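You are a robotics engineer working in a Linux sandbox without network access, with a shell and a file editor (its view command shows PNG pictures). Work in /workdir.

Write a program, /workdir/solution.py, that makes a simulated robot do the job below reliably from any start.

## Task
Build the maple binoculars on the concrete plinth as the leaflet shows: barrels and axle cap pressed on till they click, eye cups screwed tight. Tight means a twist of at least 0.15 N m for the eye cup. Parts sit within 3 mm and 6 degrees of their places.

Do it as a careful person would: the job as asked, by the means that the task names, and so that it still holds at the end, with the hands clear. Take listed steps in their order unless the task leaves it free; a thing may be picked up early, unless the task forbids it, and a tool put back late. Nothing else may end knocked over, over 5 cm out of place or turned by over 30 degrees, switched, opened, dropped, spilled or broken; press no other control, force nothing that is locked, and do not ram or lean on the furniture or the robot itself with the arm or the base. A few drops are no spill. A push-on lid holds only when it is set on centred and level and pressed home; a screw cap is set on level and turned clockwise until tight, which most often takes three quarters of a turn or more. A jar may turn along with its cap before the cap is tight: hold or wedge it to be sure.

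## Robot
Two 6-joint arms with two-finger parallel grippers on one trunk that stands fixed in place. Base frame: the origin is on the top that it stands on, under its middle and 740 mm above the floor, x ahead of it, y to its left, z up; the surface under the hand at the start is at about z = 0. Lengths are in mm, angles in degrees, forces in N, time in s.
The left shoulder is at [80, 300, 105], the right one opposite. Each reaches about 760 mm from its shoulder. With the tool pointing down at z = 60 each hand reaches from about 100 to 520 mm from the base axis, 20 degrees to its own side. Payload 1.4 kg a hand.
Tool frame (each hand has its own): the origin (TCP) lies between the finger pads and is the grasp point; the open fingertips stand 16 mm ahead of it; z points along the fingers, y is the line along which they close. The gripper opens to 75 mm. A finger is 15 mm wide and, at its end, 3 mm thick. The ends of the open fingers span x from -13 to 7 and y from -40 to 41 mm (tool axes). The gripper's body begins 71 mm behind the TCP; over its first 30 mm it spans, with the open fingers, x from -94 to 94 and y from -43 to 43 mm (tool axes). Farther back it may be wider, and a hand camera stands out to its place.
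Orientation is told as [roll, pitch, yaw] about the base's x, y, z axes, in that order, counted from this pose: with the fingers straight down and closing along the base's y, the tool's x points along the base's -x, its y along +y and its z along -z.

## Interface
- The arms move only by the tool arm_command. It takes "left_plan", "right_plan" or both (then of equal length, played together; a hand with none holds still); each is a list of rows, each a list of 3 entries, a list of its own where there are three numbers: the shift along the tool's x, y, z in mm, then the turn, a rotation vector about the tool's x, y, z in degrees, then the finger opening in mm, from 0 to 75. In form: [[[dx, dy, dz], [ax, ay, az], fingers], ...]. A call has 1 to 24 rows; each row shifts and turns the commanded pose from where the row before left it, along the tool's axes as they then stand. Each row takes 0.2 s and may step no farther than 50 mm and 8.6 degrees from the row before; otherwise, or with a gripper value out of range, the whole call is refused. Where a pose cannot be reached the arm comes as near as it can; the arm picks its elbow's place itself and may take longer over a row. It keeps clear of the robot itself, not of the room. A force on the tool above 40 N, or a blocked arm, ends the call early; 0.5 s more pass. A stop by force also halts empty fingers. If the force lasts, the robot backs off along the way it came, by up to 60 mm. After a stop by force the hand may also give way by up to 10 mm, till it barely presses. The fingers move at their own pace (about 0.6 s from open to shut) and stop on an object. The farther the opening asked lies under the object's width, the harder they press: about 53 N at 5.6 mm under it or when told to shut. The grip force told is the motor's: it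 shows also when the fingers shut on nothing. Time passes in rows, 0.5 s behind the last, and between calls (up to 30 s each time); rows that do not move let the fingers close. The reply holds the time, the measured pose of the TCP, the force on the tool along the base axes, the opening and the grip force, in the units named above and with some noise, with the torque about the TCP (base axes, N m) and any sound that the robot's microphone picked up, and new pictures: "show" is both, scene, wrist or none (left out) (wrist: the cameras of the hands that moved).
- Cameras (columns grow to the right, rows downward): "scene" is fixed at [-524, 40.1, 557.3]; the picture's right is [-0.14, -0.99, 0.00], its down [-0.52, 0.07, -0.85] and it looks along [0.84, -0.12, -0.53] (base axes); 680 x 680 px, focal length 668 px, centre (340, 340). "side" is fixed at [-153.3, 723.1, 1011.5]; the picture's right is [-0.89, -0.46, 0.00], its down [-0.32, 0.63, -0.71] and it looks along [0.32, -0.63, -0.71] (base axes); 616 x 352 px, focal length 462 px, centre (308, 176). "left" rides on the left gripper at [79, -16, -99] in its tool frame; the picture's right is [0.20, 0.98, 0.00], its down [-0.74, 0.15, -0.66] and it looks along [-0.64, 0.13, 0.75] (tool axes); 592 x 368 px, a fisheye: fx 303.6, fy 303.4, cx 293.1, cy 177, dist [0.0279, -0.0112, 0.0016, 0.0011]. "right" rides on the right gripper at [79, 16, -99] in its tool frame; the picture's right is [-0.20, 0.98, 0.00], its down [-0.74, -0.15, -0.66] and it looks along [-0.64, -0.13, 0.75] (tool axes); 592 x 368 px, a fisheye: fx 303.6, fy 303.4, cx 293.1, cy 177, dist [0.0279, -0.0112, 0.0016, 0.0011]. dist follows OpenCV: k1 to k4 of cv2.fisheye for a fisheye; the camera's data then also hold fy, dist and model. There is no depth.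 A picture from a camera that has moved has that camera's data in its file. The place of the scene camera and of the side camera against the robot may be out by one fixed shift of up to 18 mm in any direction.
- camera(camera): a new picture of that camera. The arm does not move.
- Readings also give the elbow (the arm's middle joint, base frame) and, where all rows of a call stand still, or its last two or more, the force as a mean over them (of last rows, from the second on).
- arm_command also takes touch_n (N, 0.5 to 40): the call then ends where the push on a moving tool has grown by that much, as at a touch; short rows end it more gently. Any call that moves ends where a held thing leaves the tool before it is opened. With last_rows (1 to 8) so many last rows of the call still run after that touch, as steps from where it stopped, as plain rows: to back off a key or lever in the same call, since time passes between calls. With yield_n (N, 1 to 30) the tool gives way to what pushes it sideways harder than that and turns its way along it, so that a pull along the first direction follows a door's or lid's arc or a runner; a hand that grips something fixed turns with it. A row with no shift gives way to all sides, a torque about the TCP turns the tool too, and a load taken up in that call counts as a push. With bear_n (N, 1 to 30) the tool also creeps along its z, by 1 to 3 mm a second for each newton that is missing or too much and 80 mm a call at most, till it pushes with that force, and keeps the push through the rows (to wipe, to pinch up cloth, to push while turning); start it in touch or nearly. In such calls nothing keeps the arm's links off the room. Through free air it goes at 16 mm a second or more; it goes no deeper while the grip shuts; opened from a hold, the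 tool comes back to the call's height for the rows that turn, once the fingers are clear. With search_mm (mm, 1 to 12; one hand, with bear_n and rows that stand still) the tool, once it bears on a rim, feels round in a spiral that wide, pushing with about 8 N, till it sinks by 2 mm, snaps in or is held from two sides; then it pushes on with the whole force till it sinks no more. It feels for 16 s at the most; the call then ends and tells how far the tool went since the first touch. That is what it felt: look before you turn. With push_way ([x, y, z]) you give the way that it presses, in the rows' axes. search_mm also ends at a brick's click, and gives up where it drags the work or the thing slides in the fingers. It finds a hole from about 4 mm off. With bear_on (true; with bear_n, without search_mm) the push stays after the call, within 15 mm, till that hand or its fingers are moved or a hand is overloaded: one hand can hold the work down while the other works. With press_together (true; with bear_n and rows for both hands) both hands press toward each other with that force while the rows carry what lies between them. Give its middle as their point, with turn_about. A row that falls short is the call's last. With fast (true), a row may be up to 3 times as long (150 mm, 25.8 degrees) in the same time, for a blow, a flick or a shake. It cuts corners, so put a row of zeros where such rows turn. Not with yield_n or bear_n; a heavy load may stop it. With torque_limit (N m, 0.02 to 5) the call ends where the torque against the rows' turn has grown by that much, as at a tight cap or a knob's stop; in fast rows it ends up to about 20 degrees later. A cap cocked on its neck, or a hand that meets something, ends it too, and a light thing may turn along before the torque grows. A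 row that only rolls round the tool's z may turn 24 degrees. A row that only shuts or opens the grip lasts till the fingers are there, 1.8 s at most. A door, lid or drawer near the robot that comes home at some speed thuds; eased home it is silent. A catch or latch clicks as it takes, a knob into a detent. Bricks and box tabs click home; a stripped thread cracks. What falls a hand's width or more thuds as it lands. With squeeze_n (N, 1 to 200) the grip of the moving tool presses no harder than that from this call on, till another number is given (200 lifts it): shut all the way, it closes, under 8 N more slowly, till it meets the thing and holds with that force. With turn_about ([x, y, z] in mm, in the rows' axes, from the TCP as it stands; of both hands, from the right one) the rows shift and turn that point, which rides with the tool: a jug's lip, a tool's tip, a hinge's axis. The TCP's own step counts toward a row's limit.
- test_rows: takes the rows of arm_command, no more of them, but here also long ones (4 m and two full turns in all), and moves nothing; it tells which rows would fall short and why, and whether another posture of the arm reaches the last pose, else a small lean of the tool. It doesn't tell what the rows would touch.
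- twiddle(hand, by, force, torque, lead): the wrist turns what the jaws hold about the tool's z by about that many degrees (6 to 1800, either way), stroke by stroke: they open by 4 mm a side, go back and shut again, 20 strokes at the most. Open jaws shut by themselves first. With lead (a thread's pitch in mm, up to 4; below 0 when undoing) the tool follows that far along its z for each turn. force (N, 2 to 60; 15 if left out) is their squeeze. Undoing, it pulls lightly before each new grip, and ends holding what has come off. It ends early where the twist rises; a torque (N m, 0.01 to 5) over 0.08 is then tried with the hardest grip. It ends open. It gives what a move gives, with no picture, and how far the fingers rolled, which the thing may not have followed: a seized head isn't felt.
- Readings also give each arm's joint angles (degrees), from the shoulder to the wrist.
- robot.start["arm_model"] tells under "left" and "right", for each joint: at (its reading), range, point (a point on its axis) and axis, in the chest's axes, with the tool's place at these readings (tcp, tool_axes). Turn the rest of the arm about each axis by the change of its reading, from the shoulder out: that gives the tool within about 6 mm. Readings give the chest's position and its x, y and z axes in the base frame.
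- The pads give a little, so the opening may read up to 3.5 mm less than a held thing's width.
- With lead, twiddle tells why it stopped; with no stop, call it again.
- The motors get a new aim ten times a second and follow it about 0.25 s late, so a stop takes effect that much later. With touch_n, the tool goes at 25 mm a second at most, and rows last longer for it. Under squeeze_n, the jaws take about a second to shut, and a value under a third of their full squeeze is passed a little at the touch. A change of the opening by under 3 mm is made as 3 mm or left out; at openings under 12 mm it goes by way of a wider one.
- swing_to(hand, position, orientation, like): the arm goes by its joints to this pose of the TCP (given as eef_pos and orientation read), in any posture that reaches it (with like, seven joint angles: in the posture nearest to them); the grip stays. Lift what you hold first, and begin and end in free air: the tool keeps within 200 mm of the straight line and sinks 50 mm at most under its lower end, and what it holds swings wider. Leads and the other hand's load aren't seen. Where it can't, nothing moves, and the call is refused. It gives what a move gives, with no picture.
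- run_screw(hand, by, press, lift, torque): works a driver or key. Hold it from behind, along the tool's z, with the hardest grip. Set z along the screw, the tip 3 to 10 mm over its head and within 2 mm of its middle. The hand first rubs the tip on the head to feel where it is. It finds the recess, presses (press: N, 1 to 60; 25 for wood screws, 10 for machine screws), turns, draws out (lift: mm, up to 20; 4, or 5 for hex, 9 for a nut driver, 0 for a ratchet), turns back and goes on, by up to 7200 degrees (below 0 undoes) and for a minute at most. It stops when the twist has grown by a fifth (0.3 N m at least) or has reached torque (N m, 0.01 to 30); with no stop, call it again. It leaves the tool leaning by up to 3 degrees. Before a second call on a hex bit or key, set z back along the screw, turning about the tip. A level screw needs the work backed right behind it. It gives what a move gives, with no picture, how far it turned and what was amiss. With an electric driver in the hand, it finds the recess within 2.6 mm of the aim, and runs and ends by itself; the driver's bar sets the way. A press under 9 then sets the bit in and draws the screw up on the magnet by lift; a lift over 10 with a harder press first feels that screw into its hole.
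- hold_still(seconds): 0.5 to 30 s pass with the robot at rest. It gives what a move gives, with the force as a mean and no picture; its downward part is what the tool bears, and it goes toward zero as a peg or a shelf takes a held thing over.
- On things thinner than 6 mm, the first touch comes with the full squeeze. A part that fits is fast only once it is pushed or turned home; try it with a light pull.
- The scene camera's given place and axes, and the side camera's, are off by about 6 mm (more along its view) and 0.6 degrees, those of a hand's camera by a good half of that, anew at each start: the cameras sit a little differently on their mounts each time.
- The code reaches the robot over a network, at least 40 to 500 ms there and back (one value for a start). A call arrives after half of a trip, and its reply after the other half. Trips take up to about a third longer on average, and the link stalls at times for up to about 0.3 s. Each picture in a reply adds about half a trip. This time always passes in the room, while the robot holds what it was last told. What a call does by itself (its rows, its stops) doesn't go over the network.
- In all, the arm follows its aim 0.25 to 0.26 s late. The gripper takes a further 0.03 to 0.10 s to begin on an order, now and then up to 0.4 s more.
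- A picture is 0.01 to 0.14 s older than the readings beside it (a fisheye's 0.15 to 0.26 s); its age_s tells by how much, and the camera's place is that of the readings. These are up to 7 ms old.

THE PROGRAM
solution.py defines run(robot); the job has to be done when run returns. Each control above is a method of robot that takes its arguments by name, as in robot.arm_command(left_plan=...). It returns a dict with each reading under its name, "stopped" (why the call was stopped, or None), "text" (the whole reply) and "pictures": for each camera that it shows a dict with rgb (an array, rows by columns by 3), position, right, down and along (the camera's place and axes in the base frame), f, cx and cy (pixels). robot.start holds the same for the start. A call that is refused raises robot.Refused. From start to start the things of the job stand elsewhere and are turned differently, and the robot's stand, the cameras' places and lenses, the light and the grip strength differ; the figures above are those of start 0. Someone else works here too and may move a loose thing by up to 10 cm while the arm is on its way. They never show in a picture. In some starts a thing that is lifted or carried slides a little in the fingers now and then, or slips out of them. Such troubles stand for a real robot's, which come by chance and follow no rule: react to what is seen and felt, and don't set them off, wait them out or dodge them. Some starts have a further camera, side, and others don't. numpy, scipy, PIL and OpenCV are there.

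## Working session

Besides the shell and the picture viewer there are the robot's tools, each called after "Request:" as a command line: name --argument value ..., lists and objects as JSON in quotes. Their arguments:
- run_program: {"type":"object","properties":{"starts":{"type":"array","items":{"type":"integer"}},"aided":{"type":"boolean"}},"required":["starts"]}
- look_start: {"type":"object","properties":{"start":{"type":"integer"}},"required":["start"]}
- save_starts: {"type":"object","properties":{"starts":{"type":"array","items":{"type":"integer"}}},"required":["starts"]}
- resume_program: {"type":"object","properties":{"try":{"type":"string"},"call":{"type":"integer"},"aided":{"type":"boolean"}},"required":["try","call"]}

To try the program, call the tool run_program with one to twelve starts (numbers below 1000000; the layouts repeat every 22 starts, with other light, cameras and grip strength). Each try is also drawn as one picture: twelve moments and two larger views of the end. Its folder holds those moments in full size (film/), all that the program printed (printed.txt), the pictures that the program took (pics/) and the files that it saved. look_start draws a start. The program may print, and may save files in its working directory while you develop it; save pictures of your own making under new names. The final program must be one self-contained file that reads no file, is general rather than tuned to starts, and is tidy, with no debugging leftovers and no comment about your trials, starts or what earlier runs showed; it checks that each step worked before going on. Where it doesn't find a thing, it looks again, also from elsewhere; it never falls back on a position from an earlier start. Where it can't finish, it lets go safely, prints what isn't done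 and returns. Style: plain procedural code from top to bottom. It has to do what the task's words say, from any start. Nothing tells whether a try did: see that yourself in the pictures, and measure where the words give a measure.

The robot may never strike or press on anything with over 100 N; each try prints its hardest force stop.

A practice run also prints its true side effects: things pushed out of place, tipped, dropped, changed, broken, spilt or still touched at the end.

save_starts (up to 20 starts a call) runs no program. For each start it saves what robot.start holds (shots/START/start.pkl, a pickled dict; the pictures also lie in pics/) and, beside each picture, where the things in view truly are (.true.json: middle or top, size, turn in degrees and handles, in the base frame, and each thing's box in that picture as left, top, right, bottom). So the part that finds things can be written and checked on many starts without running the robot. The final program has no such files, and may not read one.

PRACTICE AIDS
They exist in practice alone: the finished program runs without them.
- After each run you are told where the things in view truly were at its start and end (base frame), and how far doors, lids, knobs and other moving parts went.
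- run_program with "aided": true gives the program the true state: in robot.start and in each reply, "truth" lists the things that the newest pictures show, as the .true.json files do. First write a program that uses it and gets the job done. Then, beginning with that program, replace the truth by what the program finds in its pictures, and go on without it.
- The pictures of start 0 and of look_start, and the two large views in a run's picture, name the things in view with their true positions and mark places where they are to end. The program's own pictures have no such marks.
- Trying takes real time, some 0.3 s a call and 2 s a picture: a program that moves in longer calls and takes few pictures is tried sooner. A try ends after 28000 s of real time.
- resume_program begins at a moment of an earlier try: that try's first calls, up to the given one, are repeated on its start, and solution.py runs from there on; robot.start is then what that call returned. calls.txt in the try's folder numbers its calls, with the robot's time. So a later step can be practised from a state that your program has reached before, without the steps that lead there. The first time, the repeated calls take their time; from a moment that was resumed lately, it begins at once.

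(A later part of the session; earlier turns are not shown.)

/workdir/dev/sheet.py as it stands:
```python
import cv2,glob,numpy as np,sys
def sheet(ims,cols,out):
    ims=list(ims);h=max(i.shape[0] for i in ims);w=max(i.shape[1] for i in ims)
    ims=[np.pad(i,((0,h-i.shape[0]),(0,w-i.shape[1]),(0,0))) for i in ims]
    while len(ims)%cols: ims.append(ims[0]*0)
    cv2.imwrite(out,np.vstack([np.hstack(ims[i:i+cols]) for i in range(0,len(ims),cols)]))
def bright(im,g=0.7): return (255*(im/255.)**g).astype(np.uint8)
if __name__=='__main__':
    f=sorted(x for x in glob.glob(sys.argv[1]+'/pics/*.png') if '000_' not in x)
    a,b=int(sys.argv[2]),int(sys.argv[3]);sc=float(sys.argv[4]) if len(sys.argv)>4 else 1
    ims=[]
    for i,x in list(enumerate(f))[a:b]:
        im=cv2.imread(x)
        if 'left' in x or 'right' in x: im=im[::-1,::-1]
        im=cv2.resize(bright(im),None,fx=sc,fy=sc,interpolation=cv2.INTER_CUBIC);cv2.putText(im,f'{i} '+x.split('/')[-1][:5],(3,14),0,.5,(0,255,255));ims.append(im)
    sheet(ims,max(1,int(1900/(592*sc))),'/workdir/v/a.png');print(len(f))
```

Request:
run_program --starts '[155,157,158,159,160,161,162,163,164,165,166,178]'

```text
start 155: the program ran to its end; ended at 1693 s after 1055 calls; force stops 0; side effects: none; picture: runs/053_start155/film.png
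truly, at the start (base frame, mm): concrete plinth middle [375.0, -214.0, 16.0], turned -47.0 degrees; axle bridge middle [146.0, -5.0, 37.0], turned -45.0 degrees; eyepiece yoke middle [267.0, -102.0, 6.0], turned 16.0 degrees; lens hood middle [182.0, -181.0, 17.0], turned 85.0 degrees; objective lens middle [239.0, -315.0, 8.0], turned -160.0 degrees; prism housing middle [196.0, 150.0, 39.0], turned 116.0 degrees; lens hood middle [356.0, -362.0, 17.0], turned -100.0 degrees; objective lens middle [656.0, -438.0, 8.0], turned 179.0 degrees; prism housing middle [432.0, -437.0, 39.0], turned -148.0 degrees; long eyepiece middle [180.0, 43.0, 13.0], turned -77.0 degrees; short eyepiece middle [620.0, -323.0, 7.0], turned 87.0 degrees; dioptre ring middle [477.0, -199.0, 6.0], turned 118.0 degrees; focus ring middle [69.0, -152.0, 7.0], turned 12.0 degrees; maple barrel middle [271.0, 74.0, 24.0], turned 138.0 degrees; eye cup middle [329.0, 0.0, 9.0], turned -151.0 degrees; maple barrel middle [508.0, -294.0, 24.0], turned -128.0 degrees
truly, at the end (base frame, mm): concrete plinth middle [375.0, -214.0, 16.0], turned -47.0 degrees; axle bridge middle [376.0, -213.0, 137.0], turned 133.0 degrees; eyepiece yoke middle [376.0, -213.0, 148.0], turned -45.0 degrees; lens hood middle [411.0, -252.0, 39.0], turned 99.0 degrees; objective lens middle [340.0, -176.0, 56.0], turned -68.0 degrees; prism housing middle [407.0, -247.0, 149.0], turned -51.0 degrees; lens hood middle [340.0, -176.0, 39.0], turned -69.0 degrees; objective lens middle [410.0, -251.0, 56.0], turned -91.0 degrees; prism housing middle [345.0, -180.0, 149.0], turned 131.0 degrees; long eyepiece middle [354.0, -191.0, 166.0], turned -167.0 degrees; short eyepiece middle [398.0, -237.0, 172.0], turned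 76.0 degrees; dioptre ring middle [399.0, -236.0, 159.0], turned 92.0 degrees; focus ring middle [376.0, -214.0, 160.0], turned 49.0 degrees; maple barrel middle [411.0, -252.0, 86.0], turned 31.0 degrees; eye cup middle [354.0, -190.0, 188.0], turned 14.0 degrees; maple barrel middle [340.0, -175.0, 86.0], turned -89.0 degrees
The binoculars are built.

start 157: the program ran to its end; ended at 1682 s after 1025 calls; force stops 0; side effects: none; picture: runs/053_start157/film.png
truly, at the start (base frame, mm): concrete plinth middle [358.0, -205.0, 16.0], turned 122.0 degrees; axle bridge middle [426.0, -83.0, 37.0], turned 161.0 degrees; eyepiece yoke middle [623.0, -346.0, 6.0], turned 51.0 degrees; lens hood middle [271.0, -36.0, 17.0], turned -114.0 degrees; objective lens middle [123.0, 66.0, 8.0], turned -177.0 degrees; prism housing middle [176.0, -117.0, 39.0], turned -170.0 degrees; lens hood middle [222.0, -290.0, 17.0], turned -151.0 degrees; objective lens middle [404.0, -378.0, 8.0], turned 74.0 degrees; prism housing middle [725.0, -298.0, 39.0], turned 38.0 degrees; long eyepiece middle [231.0, 83.0, 13.0], turned 25.0 degrees; short eyepiece middle [600.0, -249.0, 7.0], turned -68.0 degrees; dioptre ring middle [509.0, -286.0, 6.0], turned 28.0 degrees; focus ring middle [160.0, 195.0, 7.0], turned 38.0 degrees; maple barrel middle [349.0, 139.0, 24.0], turned -145.0 degrees; eye cup middle [354.0, 15.0, 9.0], turned 113.0 degrees; maple barrel middle [512.0, -517.0, 24.0], turned -168.0 degrees
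truly, at the end (base frame, mm): concrete plinth middle [358.0, -205.0, 16.0], turned 122.0 degrees; axle bridge middle [358.0, -205.0, 137.0], turned 123.0 degrees; eyepiece yoke middle [358.0, -205.0, 147.0], turned -56.0 degrees; lens hood middle [386.0, -249.0, 39.0], turned -109.0 degrees; objective lens middle [330.0, -161.0, 56.0], turned 122.0 degrees; prism housing middle [383.0, -243.0, 149.0], turned -61.0 degrees; lens hood middle [330.0, -161.0, 39.0], turned -71.0 degrees; objective lens middle [386.0, -249.0, 56.0], turned 95.0 degrees; prism housing middle [334.0, -166.0, 149.0], turned 119.0 degrees; long eyepiece middle [377.0, -231.0, 166.0], turned -50.0 degrees; short eyepiece middle [341.0, -179.0, 172.0], turned -83.0 degrees; dioptre ring middle [341.0, -178.0, 159.0], turned -28.0 degrees; focus ring middle [358.0, -205.0, 159.0], turned -179.0 degrees; maple barrel middle [386.0, -249.0, 86.0], turned -97.0 degrees; eye cup middle [376.0, -231.0, 188.0], turned -133.0 degrees; maple barrel middle [330.0, -161.0, 86.0], turned -102.0 degrees
The binoculars are built.

start 158: the program ran to its end; ended at 2125 s after 1041 calls; force stops 0; side effects: none; picture: runs/053_start158/film.png
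truly, at the start (base frame, mm): concrete plinth middle [376.0, -221.0, 16.0], turned -45.0 degrees; axle bridge middle [398.0, -21.0, 37.0], turned -60.0 degrees; eyepiece yoke middle [759.0, -472.0, 6.0], turned 163.0 degrees; lens hood middle [534.0, -232.0, 17.0], turned -112.0 degrees; objective lens middle [151.0, -212.0, 8.0], turned -78.0 degrees; prism housing middle [208.0, 0.0, 39.0], turned 61.0 degrees; lens hood middle [588.0, -340.0, 17.0], turned 40.0 degrees; objective lens middle [760.0, -277.0, 8.0], turned -135.0 degrees; prism housing middle [262.0, -299.0, 39.0], turned -179.0 degrees; long eyepiece middle [315.0, -54.0, 13.0], turned -163.0 degrees; short eyepiece middle [585.0, -424.0, 7.0], turned -142.0 degrees; dioptre ring middle [450.0, -348.0, 6.0], turned 169.0 degrees; focus ring middle [254.0, -87.0, 7.0], turned 3.0 degrees; maple barrel middle [126.0, 96.0, 24.0], turned 139.0 degrees; eye cup middle [110.0, -7.0, 9.0], turned -71.0 degrees; maple barrel middle [313.0, -371.0, 24.0], turned 53.0 degrees
truly, at the end (base frame, mm): concrete plinth middle [376.0, -221.0, 16.0], turned -46.0 degrees; axle bridge middle [376.0, -221.0, 137.0], turned 136.0 degrees; eyepiece yoke middle [376.0, -220.0, 147.0], turned 137.0 degrees; lens hood middle [339.0, -184.0, 39.0], turned -99.0 degrees; objective lens middle [340.0, -184.0, 56.0], turned -84.0 degrees; prism housing middle [408.0, -253.0, 149.0], turned -49.0 degrees; lens hood middle [413.0, -257.0, 39.0], turned 33.0 degrees; objective lens middle [413.0, -257.0, 56.0], turned -142.0 degrees; prism housing middle [344.0, -188.0, 149.0], turned 132.0 degrees; long eyepiece middle [353.0, -198.0, 166.0], turned 113.0 degrees; short eyepiece middle [399.0, -242.0, 172.0], turned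 -123.0 degrees; dioptre ring middle [399.0, -242.0, 159.0], turned 128.0 degrees; focus ring middle [376.0, -220.0, 159.0], turned -21.0 degrees; maple barrel middle [413.0, -257.0, 86.0], turned -16.0 degrees; eye cup middle [353.0, -198.0, 188.0], turned -18.0 degrees; maple barrel middle [339.0, -184.0, 86.0], turned -99.0 degrees
The binoculars are built.

start 159: the program ran to its end; ended at 1612 s after 990 calls; force stops 0; side effects: none; picture: runs/053_start159/film.png
truly, at the start (base frame, mm): concrete plinth middle [359.0, -176.0, 16.0], turned -121.0 degrees; axle bridge middle [446.0, -51.0, 37.0], turned 128.0 degrees; eyepiece yoke middle [461.0, -230.0, 6.0], turned 55.0 degrees; lens hood middle [323.0, 192.0, 17.0], turned -96.0 degrees; objective lens middle [226.0, 29.0, 8.0], turned 18.0 degrees; prism housing middle [131.0, 80.0, 39.0], turned 70.0 degrees; lens hood middle [396.0, -549.0, 17.0], turned 10.0 degrees; objective lens middle [493.0, -432.0, 8.0], turned -20.0 degrees; prism housing middle [574.0, -237.0, 39.0], turned 32.0 degrees; long eyepiece middle [322.0, 41.0, 13.0], turned 84.0 degrees; short eyepiece middle [625.0, -411.0, 7.0], turned 65.0 degrees; dioptre ring middle [507.0, -330.0, 6.0], turned 138.0 degrees; focus ring middle [244.0, -307.0, 7.0], turned -56.0 degrees; maple barrel middle [260.0, -88.0, 24.0], turned 110.0 degrees; eye cup middle [124.0, -135.0, 9.0], turned 175.0 degrees; maple barrel middle [344.0, -380.0, 24.0], turned -61.0 degrees
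truly, at the end (base frame, mm): concrete plinth middle [359.0, -176.0, 16.0], turned -121.0 degrees; axle bridge middle [359.0, -176.0, 137.0], turned -120.0 degrees; eyepiece yoke middle [359.0, -176.0, 148.0], turned 61.0 degrees; lens hood middle [333.0, -221.0, 39.0], turned 108.0 degrees; objective lens middle [385.0, -131.0, 56.0], turned -4.0 degrees; prism housing middle [336.0, -215.0, 149.0], turned -124.0 degrees; lens hood middle [385.0, -131.0, 39.0], turned 69.0 degrees; objective lens middle [332.0, -221.0, 56.0], turned -20.0 degrees; prism housing middle [382.0, -137.0, 149.0], turned 56.0 degrees; long eyepiece middle [374.0, -148.0, 166.0], turned 65.0 degrees; short eyepiece middle [344.0, -204.0, 172.0], turned 102.0 degrees; dioptre ring middle [343.0, -203.0, 159.0], turned 180.0 degrees; focus ring middle [359.0, -176.0, 160.0], turned 69.0 degrees; maple barrel middle [333.0, -221.0, 86.0], turned -99.0 degrees; eye cup middle [343.0, -204.0, 188.0], turned 169.0 degrees; maple barrel middle [385.0, -131.0, 86.0], turned -110.0 degrees
Trying again: the lens hood is not where it was.
The binoculars are built.

start 160: the program ran to its end; ended at 1866 s after 904 calls; force stops 0; side effects: none; picture: runs/053_start160/film.png
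truly, at the start (base frame, mm): concrete plinth middle [372.0, -174.0, 16.0], turned -44.0 degrees; axle bridge middle [471.0, -102.0, 37.0], turned 117.0 degrees; eyepiece yoke middle [589.0, -241.0, 6.0], turned 37.0 degrees; lens hood middle [245.0, -81.0, 17.0], turned -60.0 degrees; objective lens middle [276.0, 92.0, 8.0], turned -25.0 degrees; prism housing middle [84.0, 91.0, 39.0], turned -100.0 degrees; lens hood middle [243.0, -328.0, 17.0], turned -111.0 degrees; objective lens middle [652.0, -428.0, 8.0], turned 111.0 degrees; prism housing middle [742.0, -455.0, 39.0], turned -62.0 degrees; long eyepiece middle [318.0, 45.0, 13.0], turned 167.0 degrees; short eyepiece middle [503.0, -474.0, 7.0], turned -33.0 degrees; dioptre ring middle [277.0, -399.0, 6.0], turned 88.0 degrees; focus ring middle [274.0, -10.0, 7.0], turned 25.0 degrees; maple barrel middle [127.0, -23.0, 24.0], turned -160.0 degrees; eye cup middle [86.0, -110.0, 9.0], turned 103.0 degrees; maple barrel middle [165.0, -257.0, 24.0], turned 149.0 degrees
truly, at the end (base frame, mm): concrete plinth middle [372.0, -174.0, 16.0], turned -44.0 degrees; axle bridge middle [372.0, -174.0, 137.0], turned 138.0 degrees; eyepiece yoke middle [372.0, -173.0, 147.0], turned -41.0 degrees; lens hood middle [334.0, -138.0, 39.0], turned -86.0 degrees; objective lens middle [334.0, -138.0, 56.0], turned -91.0 degrees; prism housing middle [339.0, -143.0, 149.0], turned 135.0 degrees; lens hood middle [410.0, -209.0, 39.0], turned -155.0 degrees; objective lens middle [410.0, -209.0, 56.0], turned 106.0 degrees; prism housing middle [405.0, -205.0, 149.0], turned -47.0 degrees; long eyepiece middle [349.0, -153.0, 166.0], turned 99.0 degrees; short eyepiece middle [396.0, -194.0, 172.0], turned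 -18.0 degrees; dioptre ring middle [396.0, -194.0, 159.0], turned 27.0 degrees; focus ring middle [372.0, -173.0, 159.0], turned -16.0 degrees; maple barrel middle [410.0, -209.0, 86.0], turned -11.0 degrees; eye cup middle [396.0, -195.0, 188.0], turned 114.0 degrees; maple barrel middle [334.0, -138.0, 86.0], turned -85.0 degrees
The binoculars are built.

start 161: the program ran to its end; ended at 1909 s after 1018 calls; force stops 0; side effects: none; picture: runs/053_start161/film.png
truly, at the start (base frame, mm): concrete plinth middle [386.0, 168.0, 16.0], turned -8.0 degrees; axle bridge middle [456.0, 317.0, 37.0], turned -75.0 degrees; eyepiece yoke middle [344.0, -215.0, 6.0], turned -41.0 degrees; lens hood middle [295.0, 302.0, 17.0], turned -5.0 degrees; objective lens middle [190.0, 169.0, 8.0], turned 170.0 degrees; prism housing middle [298.0, 396.0, 39.0], turned -138.0 degrees; lens hood middle [114.0, -23.0, 17.0], turned -105.0 degrees; objective lens middle [119.0, 88.0, 8.0], turned -139.0 degrees; prism housing middle [442.0, -42.0, 39.0], turned 51.0 degrees; long eyepiece middle [602.0, 504.0, 13.0], turned -57.0 degrees; short eyepiece middle [438.0, -258.0, 7.0], turned 5.0 degrees; dioptre ring middle [455.0, 73.0, 6.0], turned 4.0 degrees; focus ring middle [491.0, 492.0, 7.0], turned 109.0 degrees; maple barrel middle [386.0, 557.0, 24.0], turned -131.0 degrees; eye cup middle [408.0, 449.0, 9.0], turned 151.0 degrees; maple barrel middle [306.0, -79.0, 24.0], turned -162.0 degrees
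truly, at the end (base frame, mm): concrete plinth middle [386.0, 168.0, 16.0], turned -9.0 degrees; axle bridge middle [386.0, 169.0, 137.0], turned -8.0 degrees; eyepiece yoke middle [386.0, 169.0, 147.0], turned 174.0 degrees; lens hood middle [334.0, 176.0, 39.0], turned 6.0 degrees; objective lens middle [437.0, 162.0, 56.0], turned -119.0 degrees; prism housing middle [341.0, 175.0, 149.0], turned 169.0 degrees; lens hood middle [437.0, 161.0, 39.0], turned 44.0 degrees; objective lens middle [334.0, 176.0, 56.0], turned -128.0 degrees; prism housing middle [431.0, 162.0, 149.0], turned -12.0 degrees; long eyepiece middle [354.0, 172.0, 166.0], turned -84.0 degrees; short eyepiece middle [417.0, 164.0, 172.0], turned 113.0 degrees; dioptre ring middle [418.0, 164.0, 159.0], turned -28.0 degrees; focus ring middle [386.0, 168.0, 159.0], turned 80.0 degrees; maple barrel middle [437.0, 161.0, 86.0], turned 75.0 degrees; eye cup middle [354.0, 172.0, 188.0], turned -83.0 degrees; maple barrel middle [334.0, 176.0, 86.0], turned 82.0 degrees
Trying again: the axle cap is not where it was.
The binoculars are built.

start 162: the program ran to its end; ended at 1681 s after 972 calls; force stops 0; side effects: none; picture: runs/053_start162/film.png
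truly, at the start (base frame, mm): concrete plinth middle [338.0, -200.0, 16.0], turned -107.0 degrees; axle bridge middle [478.0, -258.0, 37.0], turned -89.0 degrees; eyepiece yoke middle [508.0, -525.0, 6.0], turned 140.0 degrees; lens hood middle [453.0, 84.0, 17.0], turned -95.0 degrees; objective lens middle [264.0, -18.0, 8.0], turned 65.0 degrees; prism housing middle [579.0, 75.0, 39.0], turned 61.0 degrees; lens hood middle [320.0, -406.0, 17.0], turned 44.0 degrees; objective lens middle [113.0, -579.0, 8.0], turned 149.0 degrees; prism housing middle [408.0, -555.0, 39.0], turned 154.0 degrees; long eyepiece middle [379.0, 198.0, 13.0], turned 105.0 degrees; short eyepiece middle [314.0, -497.0, 7.0], turned -103.0 degrees; dioptre ring middle [201.0, -264.0, 6.0], turned 131.0 degrees; focus ring middle [456.0, 243.0, 7.0], turned -129.0 degrees; maple barrel middle [416.0, -36.0, 24.0], turned -88.0 degrees; eye cup middle [220.0, -125.0, 9.0], turned 61.0 degrees; maple barrel middle [193.0, -453.0, 24.0], turned 145.0 degrees
truly, at the end (base frame, mm): concrete plinth middle [338.0, -200.0, 16.0], turned -107.0 degrees; axle bridge middle [338.0, -200.0, 137.0], turned -106.0 degrees; eyepiece yoke middle [339.0, -201.0, 148.0], turned -105.0 degrees; lens hood middle [323.0, -250.0, 39.0], turned -158.0 degrees; objective lens middle [353.0, -151.0, 56.0], turned 39.0 degrees; prism housing middle [351.0, -157.0, 149.0], turned 70.0 degrees; lens hood middle [353.0, -150.0, 39.0], turned 78.0 degrees; objective lens middle [324.0, -250.0, 56.0], turned -157.0 degrees; prism housing middle [325.0, -244.0, 149.0], turned -110.0 degrees; long eyepiece middle [347.0, -170.0, 166.0], turned 102.0 degrees; short eyepiece middle [330.0, -231.0, 172.0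], turned -71.0 degrees; dioptre ring middle [330.0, -231.0, 159.0], turned -115.0 degrees; focus ring middle [338.0, -201.0, 160.0], turned -130.0 degrees; maple barrel middle [353.0, -150.0, 86.0], turned -73.0 degrees; eye cup middle [347.0, -170.0, 188.0], turned -112.0 degrees; maple barrel middle [323.0, -250.0, 86.0], turned -84.0 degrees
The binoculars are built.

start 163: the program ran to its end; ended at 1960 s after 926 calls; force stops 0; side effects: none; picture: runs/053_start163/film.png
truly, at the start (base frame, mm): concrete plinth middle [298.0, -125.0, 16.0], turned -88.0 degrees; axle bridge middle [416.0, -18.0, 37.0], turned 83.0 degrees; eyepiece yoke middle [416.0, -178.0, 6.0], turned -88.0 degrees; lens hood middle [131.0, -14.0, 17.0], turned 30.0 degrees; objective lens middle [283.0, 53.0, 8.0], turned -167.0 degrees; prism housing middle [436.0, 231.0, 39.0], turned 166.0 degrees; lens hood middle [138.0, -139.0, 17.0], turned -56.0 degrees; objective lens middle [186.0, -282.0, 8.0], turned -150.0 degrees; prism housing middle [267.0, -284.0, 39.0], turned 95.0 degrees; long eyepiece middle [217.0, 204.0, 13.0], turned 43.0 degrees; short eyepiece middle [460.0, -460.0, 7.0], turned 70.0 degrees; dioptre ring middle [498.0, -352.0, 6.0], turned -89.0 degrees; focus ring middle [459.0, 114.0, 7.0], turned -157.0 degrees; maple barrel middle [342.0, 319.0, 24.0], turned -69.0 degrees; eye cup middle [252.0, 120.0, 9.0], turned -127.0 degrees; maple barrel middle [380.0, -340.0, 24.0], turned -153.0 degrees
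truly, at the end (base frame, mm): concrete plinth middle [298.0, -125.0, 16.0], turned -88.0 degrees; axle bridge middle [299.0, -125.0, 137.0], turned 93.0 degrees; eyepiece yoke middle [300.0, -125.0, 147.0], turned -86.0 degrees; lens hood middle [297.0, -73.0, 39.0], turned 1.0 degrees; objective lens middle [298.0, -73.0, 56.0], turned -178.0 degrees; prism housing middle [298.0, -80.0, 149.0], turned 90.0 degrees; lens hood middle [301.0, -177.0, 39.0], turned -45.0 degrees; objective lens middle [301.0, -177.0, 56.0], turned -98.0 degrees; prism housing middle [301.0, -171.0, 149.0], turned -92.0 degrees; long eyepiece middle [297.0, -94.0, 166.0], turned 57.0 degrees; short eyepiece middle [301.0, -157.0, 172.0], turned 145.0 degrees; dioptre ring middle [302.0, -157.0, 159.0], turned -13.0 degrees; focus ring middle [300.0, -125.0, 159.0], turned -124.0 degrees; maple barrel middle [301.0, -177.0, 86.0], turned 104.0 degrees; eye cup middle [301.0, -157.0, 188.0], turned -40.0 degrees; maple barrel middle [297.0, -73.0, 86.0], turned -62.0 degrees
The binoculars are built.

start 164: the program ran to its end; ended at 1670 s after 1017 calls; force stops 0; side effects: none; picture: runs/053_start164/film.png
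truly, at the start (base frame, mm): concrete plinth middle [317.0, -218.0, 16.0], turned -94.0 degrees; axle bridge middle [412.0, -80.0, 37.0], turned -90.0 degrees; eyepiece yoke middle [470.0, -4.0, 6.0], turned -97.0 degrees; lens hood middle [231.0, -50.0, 17.0], turned 51.0 degrees; objective lens middle [319.0, 267.0, 8.0], turned 32.0 degrees; prism housing middle [100.0, -48.0, 39.0], turned -85.0 degrees; lens hood middle [342.0, -586.0, 17.0], turned -65.0 degrees; objective lens middle [223.0, -397.0, 8.0], turned -90.0 degrees; prism housing middle [407.0, -371.0, 39.0], turned -65.0 degrees; long eyepiece middle [164.0, -134.0, 13.0], turned 57.0 degrees; short eyepiece middle [481.0, -297.0, 7.0], turned -162.0 degrees; dioptre ring middle [271.0, -460.0, 6.0], turned -38.0 degrees; focus ring middle [494.0, 94.0, 7.0], turned -106.0 degrees; maple barrel middle [455.0, -225.0, 24.0], turned -99.0 degrees; eye cup middle [260.0, 63.0, 9.0], turned -176.0 degrees; maple barrel middle [170.0, -256.0, 24.0], turned 54.0 degrees
truly, at the end (base frame, mm): concrete plinth middle [317.0, -218.0, 16.0], turned -94.0 degrees; axle bridge middle [318.0, -218.0, 137.0], turned -93.0 degrees; eyepiece yoke middle [318.0, -218.0, 148.0], turned -92.0 degrees; lens hood middle [321.0, -166.0, 39.0], turned -6.0 degrees; objective lens middle [321.0, -166.0, 56.0], turned -122.0 degrees; prism housing middle [315.0, -263.0, 149.0], turned -96.0 degrees; lens hood middle [315.0, -270.0, 39.0], turned 4.0 degrees; objective lens middle [315.0, -269.0, 56.0], turned -1.0 degrees; prism housing middle [320.0, -172.0, 149.0], turned 83.0 degrees; long eyepiece middle [319.0, -186.0, 166.0], turned -13.0 degrees; short eyepiece middle [317.0, -249.0, 172.0], turned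 -155.0 degrees; dioptre ring middle [317.0, -249.0, 159.0], turned 106.0 degrees; focus ring middle [318.0, -218.0, 160.0], turned -108.0 degrees; maple barrel middle [315.0, -270.0, 86.0], turned -96.0 degrees; eye cup middle [319.0, -186.0, 188.0], turned -9.0 degrees; maple barrel middle [321.0, -166.0, 86.0], turned -118.0 degrees
The binoculars are built.

start 165: the program ran to its end; ended at 1793 s after 1061 calls; force stops 0; side effects: none; picture: runs/053_start165/film.png
truly, at the start (base frame, mm): concrete plinth middle [363.0, -217.0, 16.0], turned -43.0 degrees; axle bridge middle [360.0, -16.0, 37.0], turned -63.0 degrees; eyepiece yoke middle [447.0, -142.0, 6.0], turned 104.0 degrees; lens hood middle [282.0, -407.0, 17.0], turned -143.0 degrees; objective lens middle [269.0, -76.0, 8.0], turned -94.0 degrees; prism housing middle [300.0, 262.0, 39.0], turned -99.0 degrees; lens hood middle [501.0, -314.0, 17.0], turned -54.0 degrees; objective lens middle [385.0, -395.0, 8.0], turned 39.0 degrees; prism housing middle [574.0, -200.0, 39.0], turned -80.0 degrees; long eyepiece middle [256.0, -330.0, 13.0], turned 41.0 degrees; short eyepiece middle [626.0, -313.0, 7.0], turned -152.0 degrees; dioptre ring middle [496.0, -439.0, 6.0], turned -112.0 degrees; focus ring middle [106.0, -20.0, 7.0], turned 106.0 degrees; maple barrel middle [86.0, 111.0, 24.0], turned 80.0 degrees; eye cup middle [144.0, -88.0, 9.0], turned -77.0 degrees; maple barrel middle [602.0, -413.0, 24.0], turned -43.0 degrees
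truly, at the end (base frame, mm): concrete plinth middle [363.0, -216.0, 16.0], turned -43.0 degrees; axle bridge middle [363.0, -216.0, 137.0], turned 138.0 degrees; eyepiece yoke middle [364.0, -216.0, 147.0], turned -41.0 degrees; lens hood middle [401.0, -251.0, 39.0], turned -170.0 degrees; objective lens middle [325.0, -181.0, 56.0], turned -175.0 degrees; prism housing middle [330.0, -185.0, 149.0], turned 134.0 degrees; lens hood middle [325.0, -181.0, 39.0], turned -35.0 degrees; objective lens middle [401.0, -251.0, 56.0], turned 32.0 degrees; prism housing middle [397.0, -247.0, 149.0], turned -47.0 degrees; long eyepiece middle [339.0, -195.0, 166.0], turned -38.0 degrees; short eyepiece middle [387.0, -237.0, 172.0], turned -165.0 degrees; dioptre ring middle [387.0, -237.0, 159.0], turned -134.0 degrees; focus ring middle [363.0, -216.0, 159.0], turned -103.0 degrees; maple barrel middle [325.0, -181.0, 86.0], turned 8.0 degrees; eye cup middle [387.0, -237.0, 188.0], turned 51.0 degrees; maple barrel middle [401.0, -251.0, 86.0], turned -169.0 degrees
Trying again: the right arm was stopped on its way.
Trying again: the barrel has slipped out.
Trying again: the prism housing is not where it was.
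The binoculars are built.

start 166: the program ran to its end; ended at 2227 s after 1022 calls; force stops 0; side effects: none; picture: runs/053_start166/film.png
truly, at the start (base frame, mm): concrete plinth middle [365.0, -215.0, 16.0], turned -45.0 degrees; axle bridge middle [277.0, 183.0, 37.0], turned -3.0 degrees; eyepiece yoke middle [507.0, -106.0, 6.0], turned -54.0 degrees; lens hood middle [336.0, -358.0, 17.0], turned -69.0 degrees; objective lens middle [86.0, -48.0, 8.0], turned -149.0 degrees; prism housing middle [231.0, 27.0, 39.0], turned -98.0 degrees; lens hood middle [717.0, -470.0, 17.0], turned 3.0 degrees; objective lens middle [585.0, -214.0, 8.0], turned -21.0 degrees; prism housing middle [531.0, -372.0, 39.0], turned 134.0 degrees; long eyepiece middle [170.0, 130.0, 13.0], turned 63.0 degrees; short eyepiece middle [405.0, -438.0, 7.0], turned -157.0 degrees; dioptre ring middle [286.0, -264.0, 6.0], turned 49.0 degrees; focus ring middle [427.0, -107.0, 7.0], turned -24.0 degrees; maple barrel middle [279.0, -71.0, 24.0], turned -87.0 degrees; eye cup middle [158.0, -176.0, 9.0], turned -15.0 degrees; maple barrel middle [377.0, -3.0, 24.0], turned 77.0 degrees
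truly, at the end (base frame, mm): concrete plinth middle [365.0, -215.0, 16.0], turned -45.0 degrees; axle bridge middle [366.0, -214.0, 137.0], turned 136.0 degrees; eyepiece yoke middle [366.0, -214.0, 148.0], turned -42.0 degrees; lens hood middle [328.0, -178.0, 39.0], turned -61.0 degrees; objective lens middle [404.0, -251.0, 56.0], turned -154.0 degrees; prism housing middle [333.0, -183.0, 149.0], turned 133.0 degrees; lens hood middle [403.0, -251.0, 39.0], turned 58.0 degrees; objective lens middle [328.0, -179.0, 56.0], turned -31.0 degrees; prism housing middle [399.0, -246.0, 149.0], turned -48.0 degrees; long eyepiece middle [343.0, -193.0, 166.0], turned -51.0 degrees; short eyepiece middle [390.0, -236.0, 172.0], turned -140.0 degrees; dioptre ring middle [390.0, -236.0, 159.0], turned -44.0 degrees; focus ring middle [366.0, -214.0, 160.0], turned -46.0 degrees; maple barrel middle [403.0, -251.0, 86.0], turned -97.0 degrees; eye cup middle [343.0, -193.0, 188.0], turned 37.0 degrees; maple barrel middle [328.0, -178.0, 86.0], turned -140.0 degrees
Trying again: the lens is not where it was.
The binoculars are built.

start 178: the program ran to its end; ended at 2938 s after 1488 calls; force stops 0; side effects: none; picture: runs/053_start178/film.png
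truly, at the start (base frame, mm): concrete plinth middle [259.0, -258.0, 16.0], turned 140.0 degrees; axle bridge middle [440.0, -168.0, 37.0], turned 137.0 degrees; eyepiece yoke middle [413.0, -326.0, 6.0], turned -99.0 degrees; lens hood middle [123.0, -128.0, 17.0], turned -124.0 degrees; objective lens middle [163.0, -11.0, 8.0], turned 131.0 degrees; prism housing middle [314.0, 43.0, 39.0], turned 45.0 degrees; lens hood middle [605.0, -496.0, 17.0], turned 62.0 degrees; objective lens middle [699.0, -513.0, 8.0], turned -18.0 degrees; prism housing middle [611.0, -335.0, 39.0], turned 131.0 degrees; long eyepiece middle [347.0, -13.0, 13.0], turned 164.0 degrees; short eyepiece middle [757.0, -323.0, 7.0], turned 80.0 degrees; dioptre ring middle [546.0, -307.0, 6.0], turned -1.0 degrees; focus ring middle [205.0, 78.0, 7.0], turned 15.0 degrees; maple barrel middle [295.0, -123.0, 24.0], turned 132.0 degrees; eye cup middle [279.0, 200.0, 9.0], turned -178.0 degrees; maple barrel middle [232.0, -409.0, 24.0], turned -20.0 degrees
truly, at the end (base frame, mm): concrete plinth middle [259.0, -258.0, 16.0], turned 139.0 degrees; axle bridge middle [259.0, -257.0, 137.0], turned 140.0 degrees; eyepiece yoke middle [259.0, -257.0, 148.0], turned 141.0 degrees; lens hood middle [299.0, -291.0, 39.0], turned -146.0 degrees; objective lens middle [299.0, -291.0, 56.0], turned 88.0 degrees; prism housing middle [294.0, -287.0, 149.0], turned -43.0 degrees; lens hood middle [219.0, -223.0, 39.0], turned -115.0 degrees; objective lens middle [220.0, -223.0, 56.0], turned 81.0 degrees; prism housing middle [224.0, -227.0, 149.0], turned 135.0 degrees; long eyepiece middle [284.0, -277.0, 166.0], turned 103.0 degrees; short eyepiece middle [234.0, -236.0, 172.0], turned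 159.0 degrees; dioptre ring middle [234.0, -236.0, 159.0], turned 22.0 degrees; focus ring middle [259.0, -257.0, 160.0], turned -45.0 degrees; maple barrel middle [219.0, -223.0, 86.0], turned -168.0 degrees; eye cup middle [234.0, -237.0, 188.0], turned -68.0 degrees; maple barrel middle [299.0, -291.0, 86.0], turned -107.0 degrees
Trying again: the lens hood does not go on.
Trying again: the right arm was stopped on its way.
Trying again: the lens hood has slipped out.
Trying again: the right arm was stopped on its way.
Trying again: the prism housing has slipped out.
The binoculars are built.
```

```bash
cd /workdir && cat /tmp/end.py; python3 /tmp/end.py 053; cmp solution.py dev/final_D.py && echo same
```

```text
import sys,glob,cv2,numpy as np;sys.path.insert(0,'/workdir/dev')
from sheet import *
ims=[]
for d in sorted(glob.glob('/workdir/runs/%s_*'%sys.argv[1])):
    f=sorted(glob.glob(d+'/pics/*.png'),key=lambda x:int(x.split('/')[-1].split('_')[0]))[-1]
    im=bright(cv2.imread(f)[::-1,::-1]).copy();im=cv2.resize(im,None,fx=.8,fy=.8,interpolation=cv2.INTER_AREA);cv2.putText(im,d[-3:],(3,18),0,.7,(0,255,255),2);ims.append(im)
sheet(ims,4,'/tmp/a.png')
same
```

View /tmp/a.png

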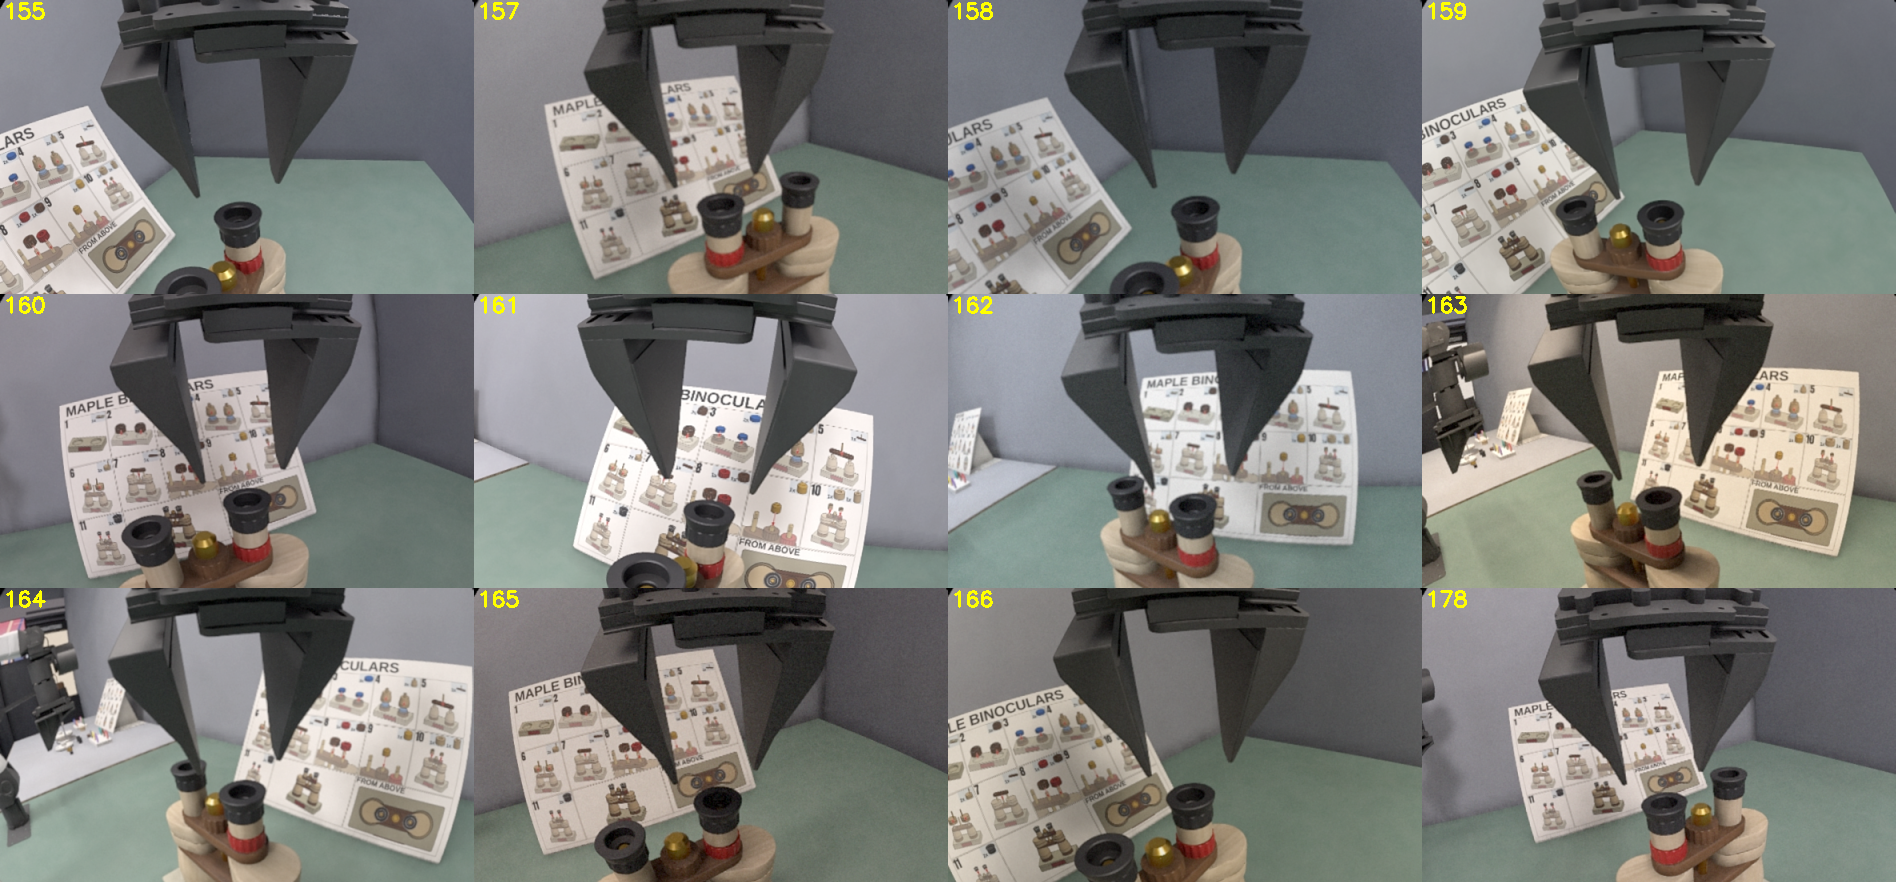

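```bash
cd /workdir && sed -n 2425,2515p solution.py
```

```text
# ---------------------------------------------------------------- screwing

STROKE_STEP = 5  # degrees for a row
TIGHT = 0.5  # N m as read, of which up to 0.2 is the joints' friction


def turning_poses(part, yaws, tilt):
    """Tool poses round an upright part's axis."""
    return shift(*part.pose[:3, 3]) @ site_tools(SITES[part.name][0], np.asarray(yaws), tilt)


def best_stroke(part):
    """The arm, tilt and yaws, in clockwise order, of the longest easy turn about a part's axis."""
    yaws, options = np.arange(540, -180, -STROKE_STEP), []
    for arm, tilt in itertools.product(job.arms.values(), range(10, 40, 5)):
        cost = hand_cost(arm, turning_poses(part, yaws[:len(yaws) // 2], tilt), SITES[part.name][0].width + 12, ignore=[part])
        for count in (7, 11, 15, 19):
            worst = np.lib.stride_tricks.sliding_window_view(np.tile(cost, 2), count).max(1)
            first = worst.argmin()
            options.append(Record(arm=arm, tilt=tilt, yaws=yaws[first:first + count],
                                  cost=worst[first] + 100 / count + tilt / 5 + (arm is not job.working)))
    if not np.isfinite(cheapest(options).cost):
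        raise Trouble(f"there is no room to turn the {part.name}")
    return cheapest(options)


def turn_through(arm, path):
    """Turns the gripped part, bearing down lightly, and row by row once it resists. Tells whether it is tight."""
    aims = [aim + strain_for(arm, joints, 4) for aim, joints in zip(leading(arm, path)[0], path)]
    command(arm, aims, torque_limit=0.15)
    twists = [0, 0]
    for aim in aims[norm(path - posture(arm), axis=1).argmin() + 1:] if arm.aim is None else []:
        twists.append(command(arm, [aim, aim])[arm.name + "_wrist_torque"][2])
        if arm.aim is None:
            set_fingers(arm, 45)
            raise Trouble(f"the {arm.name} arm was stopped as it turned")
        if twists[-1] > TIGHT or min(twists[-3:]) > 0.7 * TIGHT:
            return True
    return False


def untwist(arm, part):
    """Turns a tight part back a little. That takes no torque: what it sits on returns to the middle of its play."""
    axis = shift(*part.pose[:3, 3])
    drive(arm, straight(arm, axis @ turn(2, 8) @ inv(axis) @ tool_pose(arm) @ PINCH))


def screw_tight(step):
    """Turns a step's part clockwise, stroke by stroke, till it is tight on its seat."""
    part = step.part
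    stroke = best_stroke(part)
    arm, width = stroke.arm, SITES[part.name][0].width

    def postures():
        return solve(true_base(arm), turning_poses(part, stroke.yaws, stroke.tilt))

    def start():
        return turning_poses(part, stroke.yaws[0], stroke.tilt) @ PINCH

    take_over(arm)
    arm.opening = width + 12
    travel(arm, way_to(arm, start(), [part])[0])
    look(arm)
    free_move(arm, way_to(arm, start(), [part]))
    view = look(arm)
    if part.number not in view.seen and colour_share(view, part, seen_pose(view, part), part.form.colour) < 0.3:
        step.part = None
        lose(part, part.pose[:3, 3])
        raise Trouble(f"the {part.name} has fallen off")
    free_move(arm, straight(arm, start()))
    for _ in range(60):
        add_doubt(part, [0.3, 0.3, 0.4, 0.1, 0.1, 0])
        look(arm)
        settle(arm, PINCH, start(), weighing(turn(2, stroke.yaws[0]), [1, 0.7, 1.2, 1.5, 1.5, 4]))
        set_fingers(arm, 0)
        gripped = width - 6 < arm.width < width + 2
        tight = gripped and turn_through(arm, postures()[1:])
        if tight:
            untwist(arm, part)
        set_fingers(arm, width + 12)
        if not gripped:
            raise Trouble(f"the grip on the {part.name} has failed")
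        if tight:
            break
        free_move(arm, postures()[norm(postures() - posture(arm), axis=1).argmin()::-1])
    leave(arm)
    look(arm)
    if not tight or off_seat(part, step)[2] > 2:
        raise Trouble(f"the {part.name} is not tight on its seat")
```

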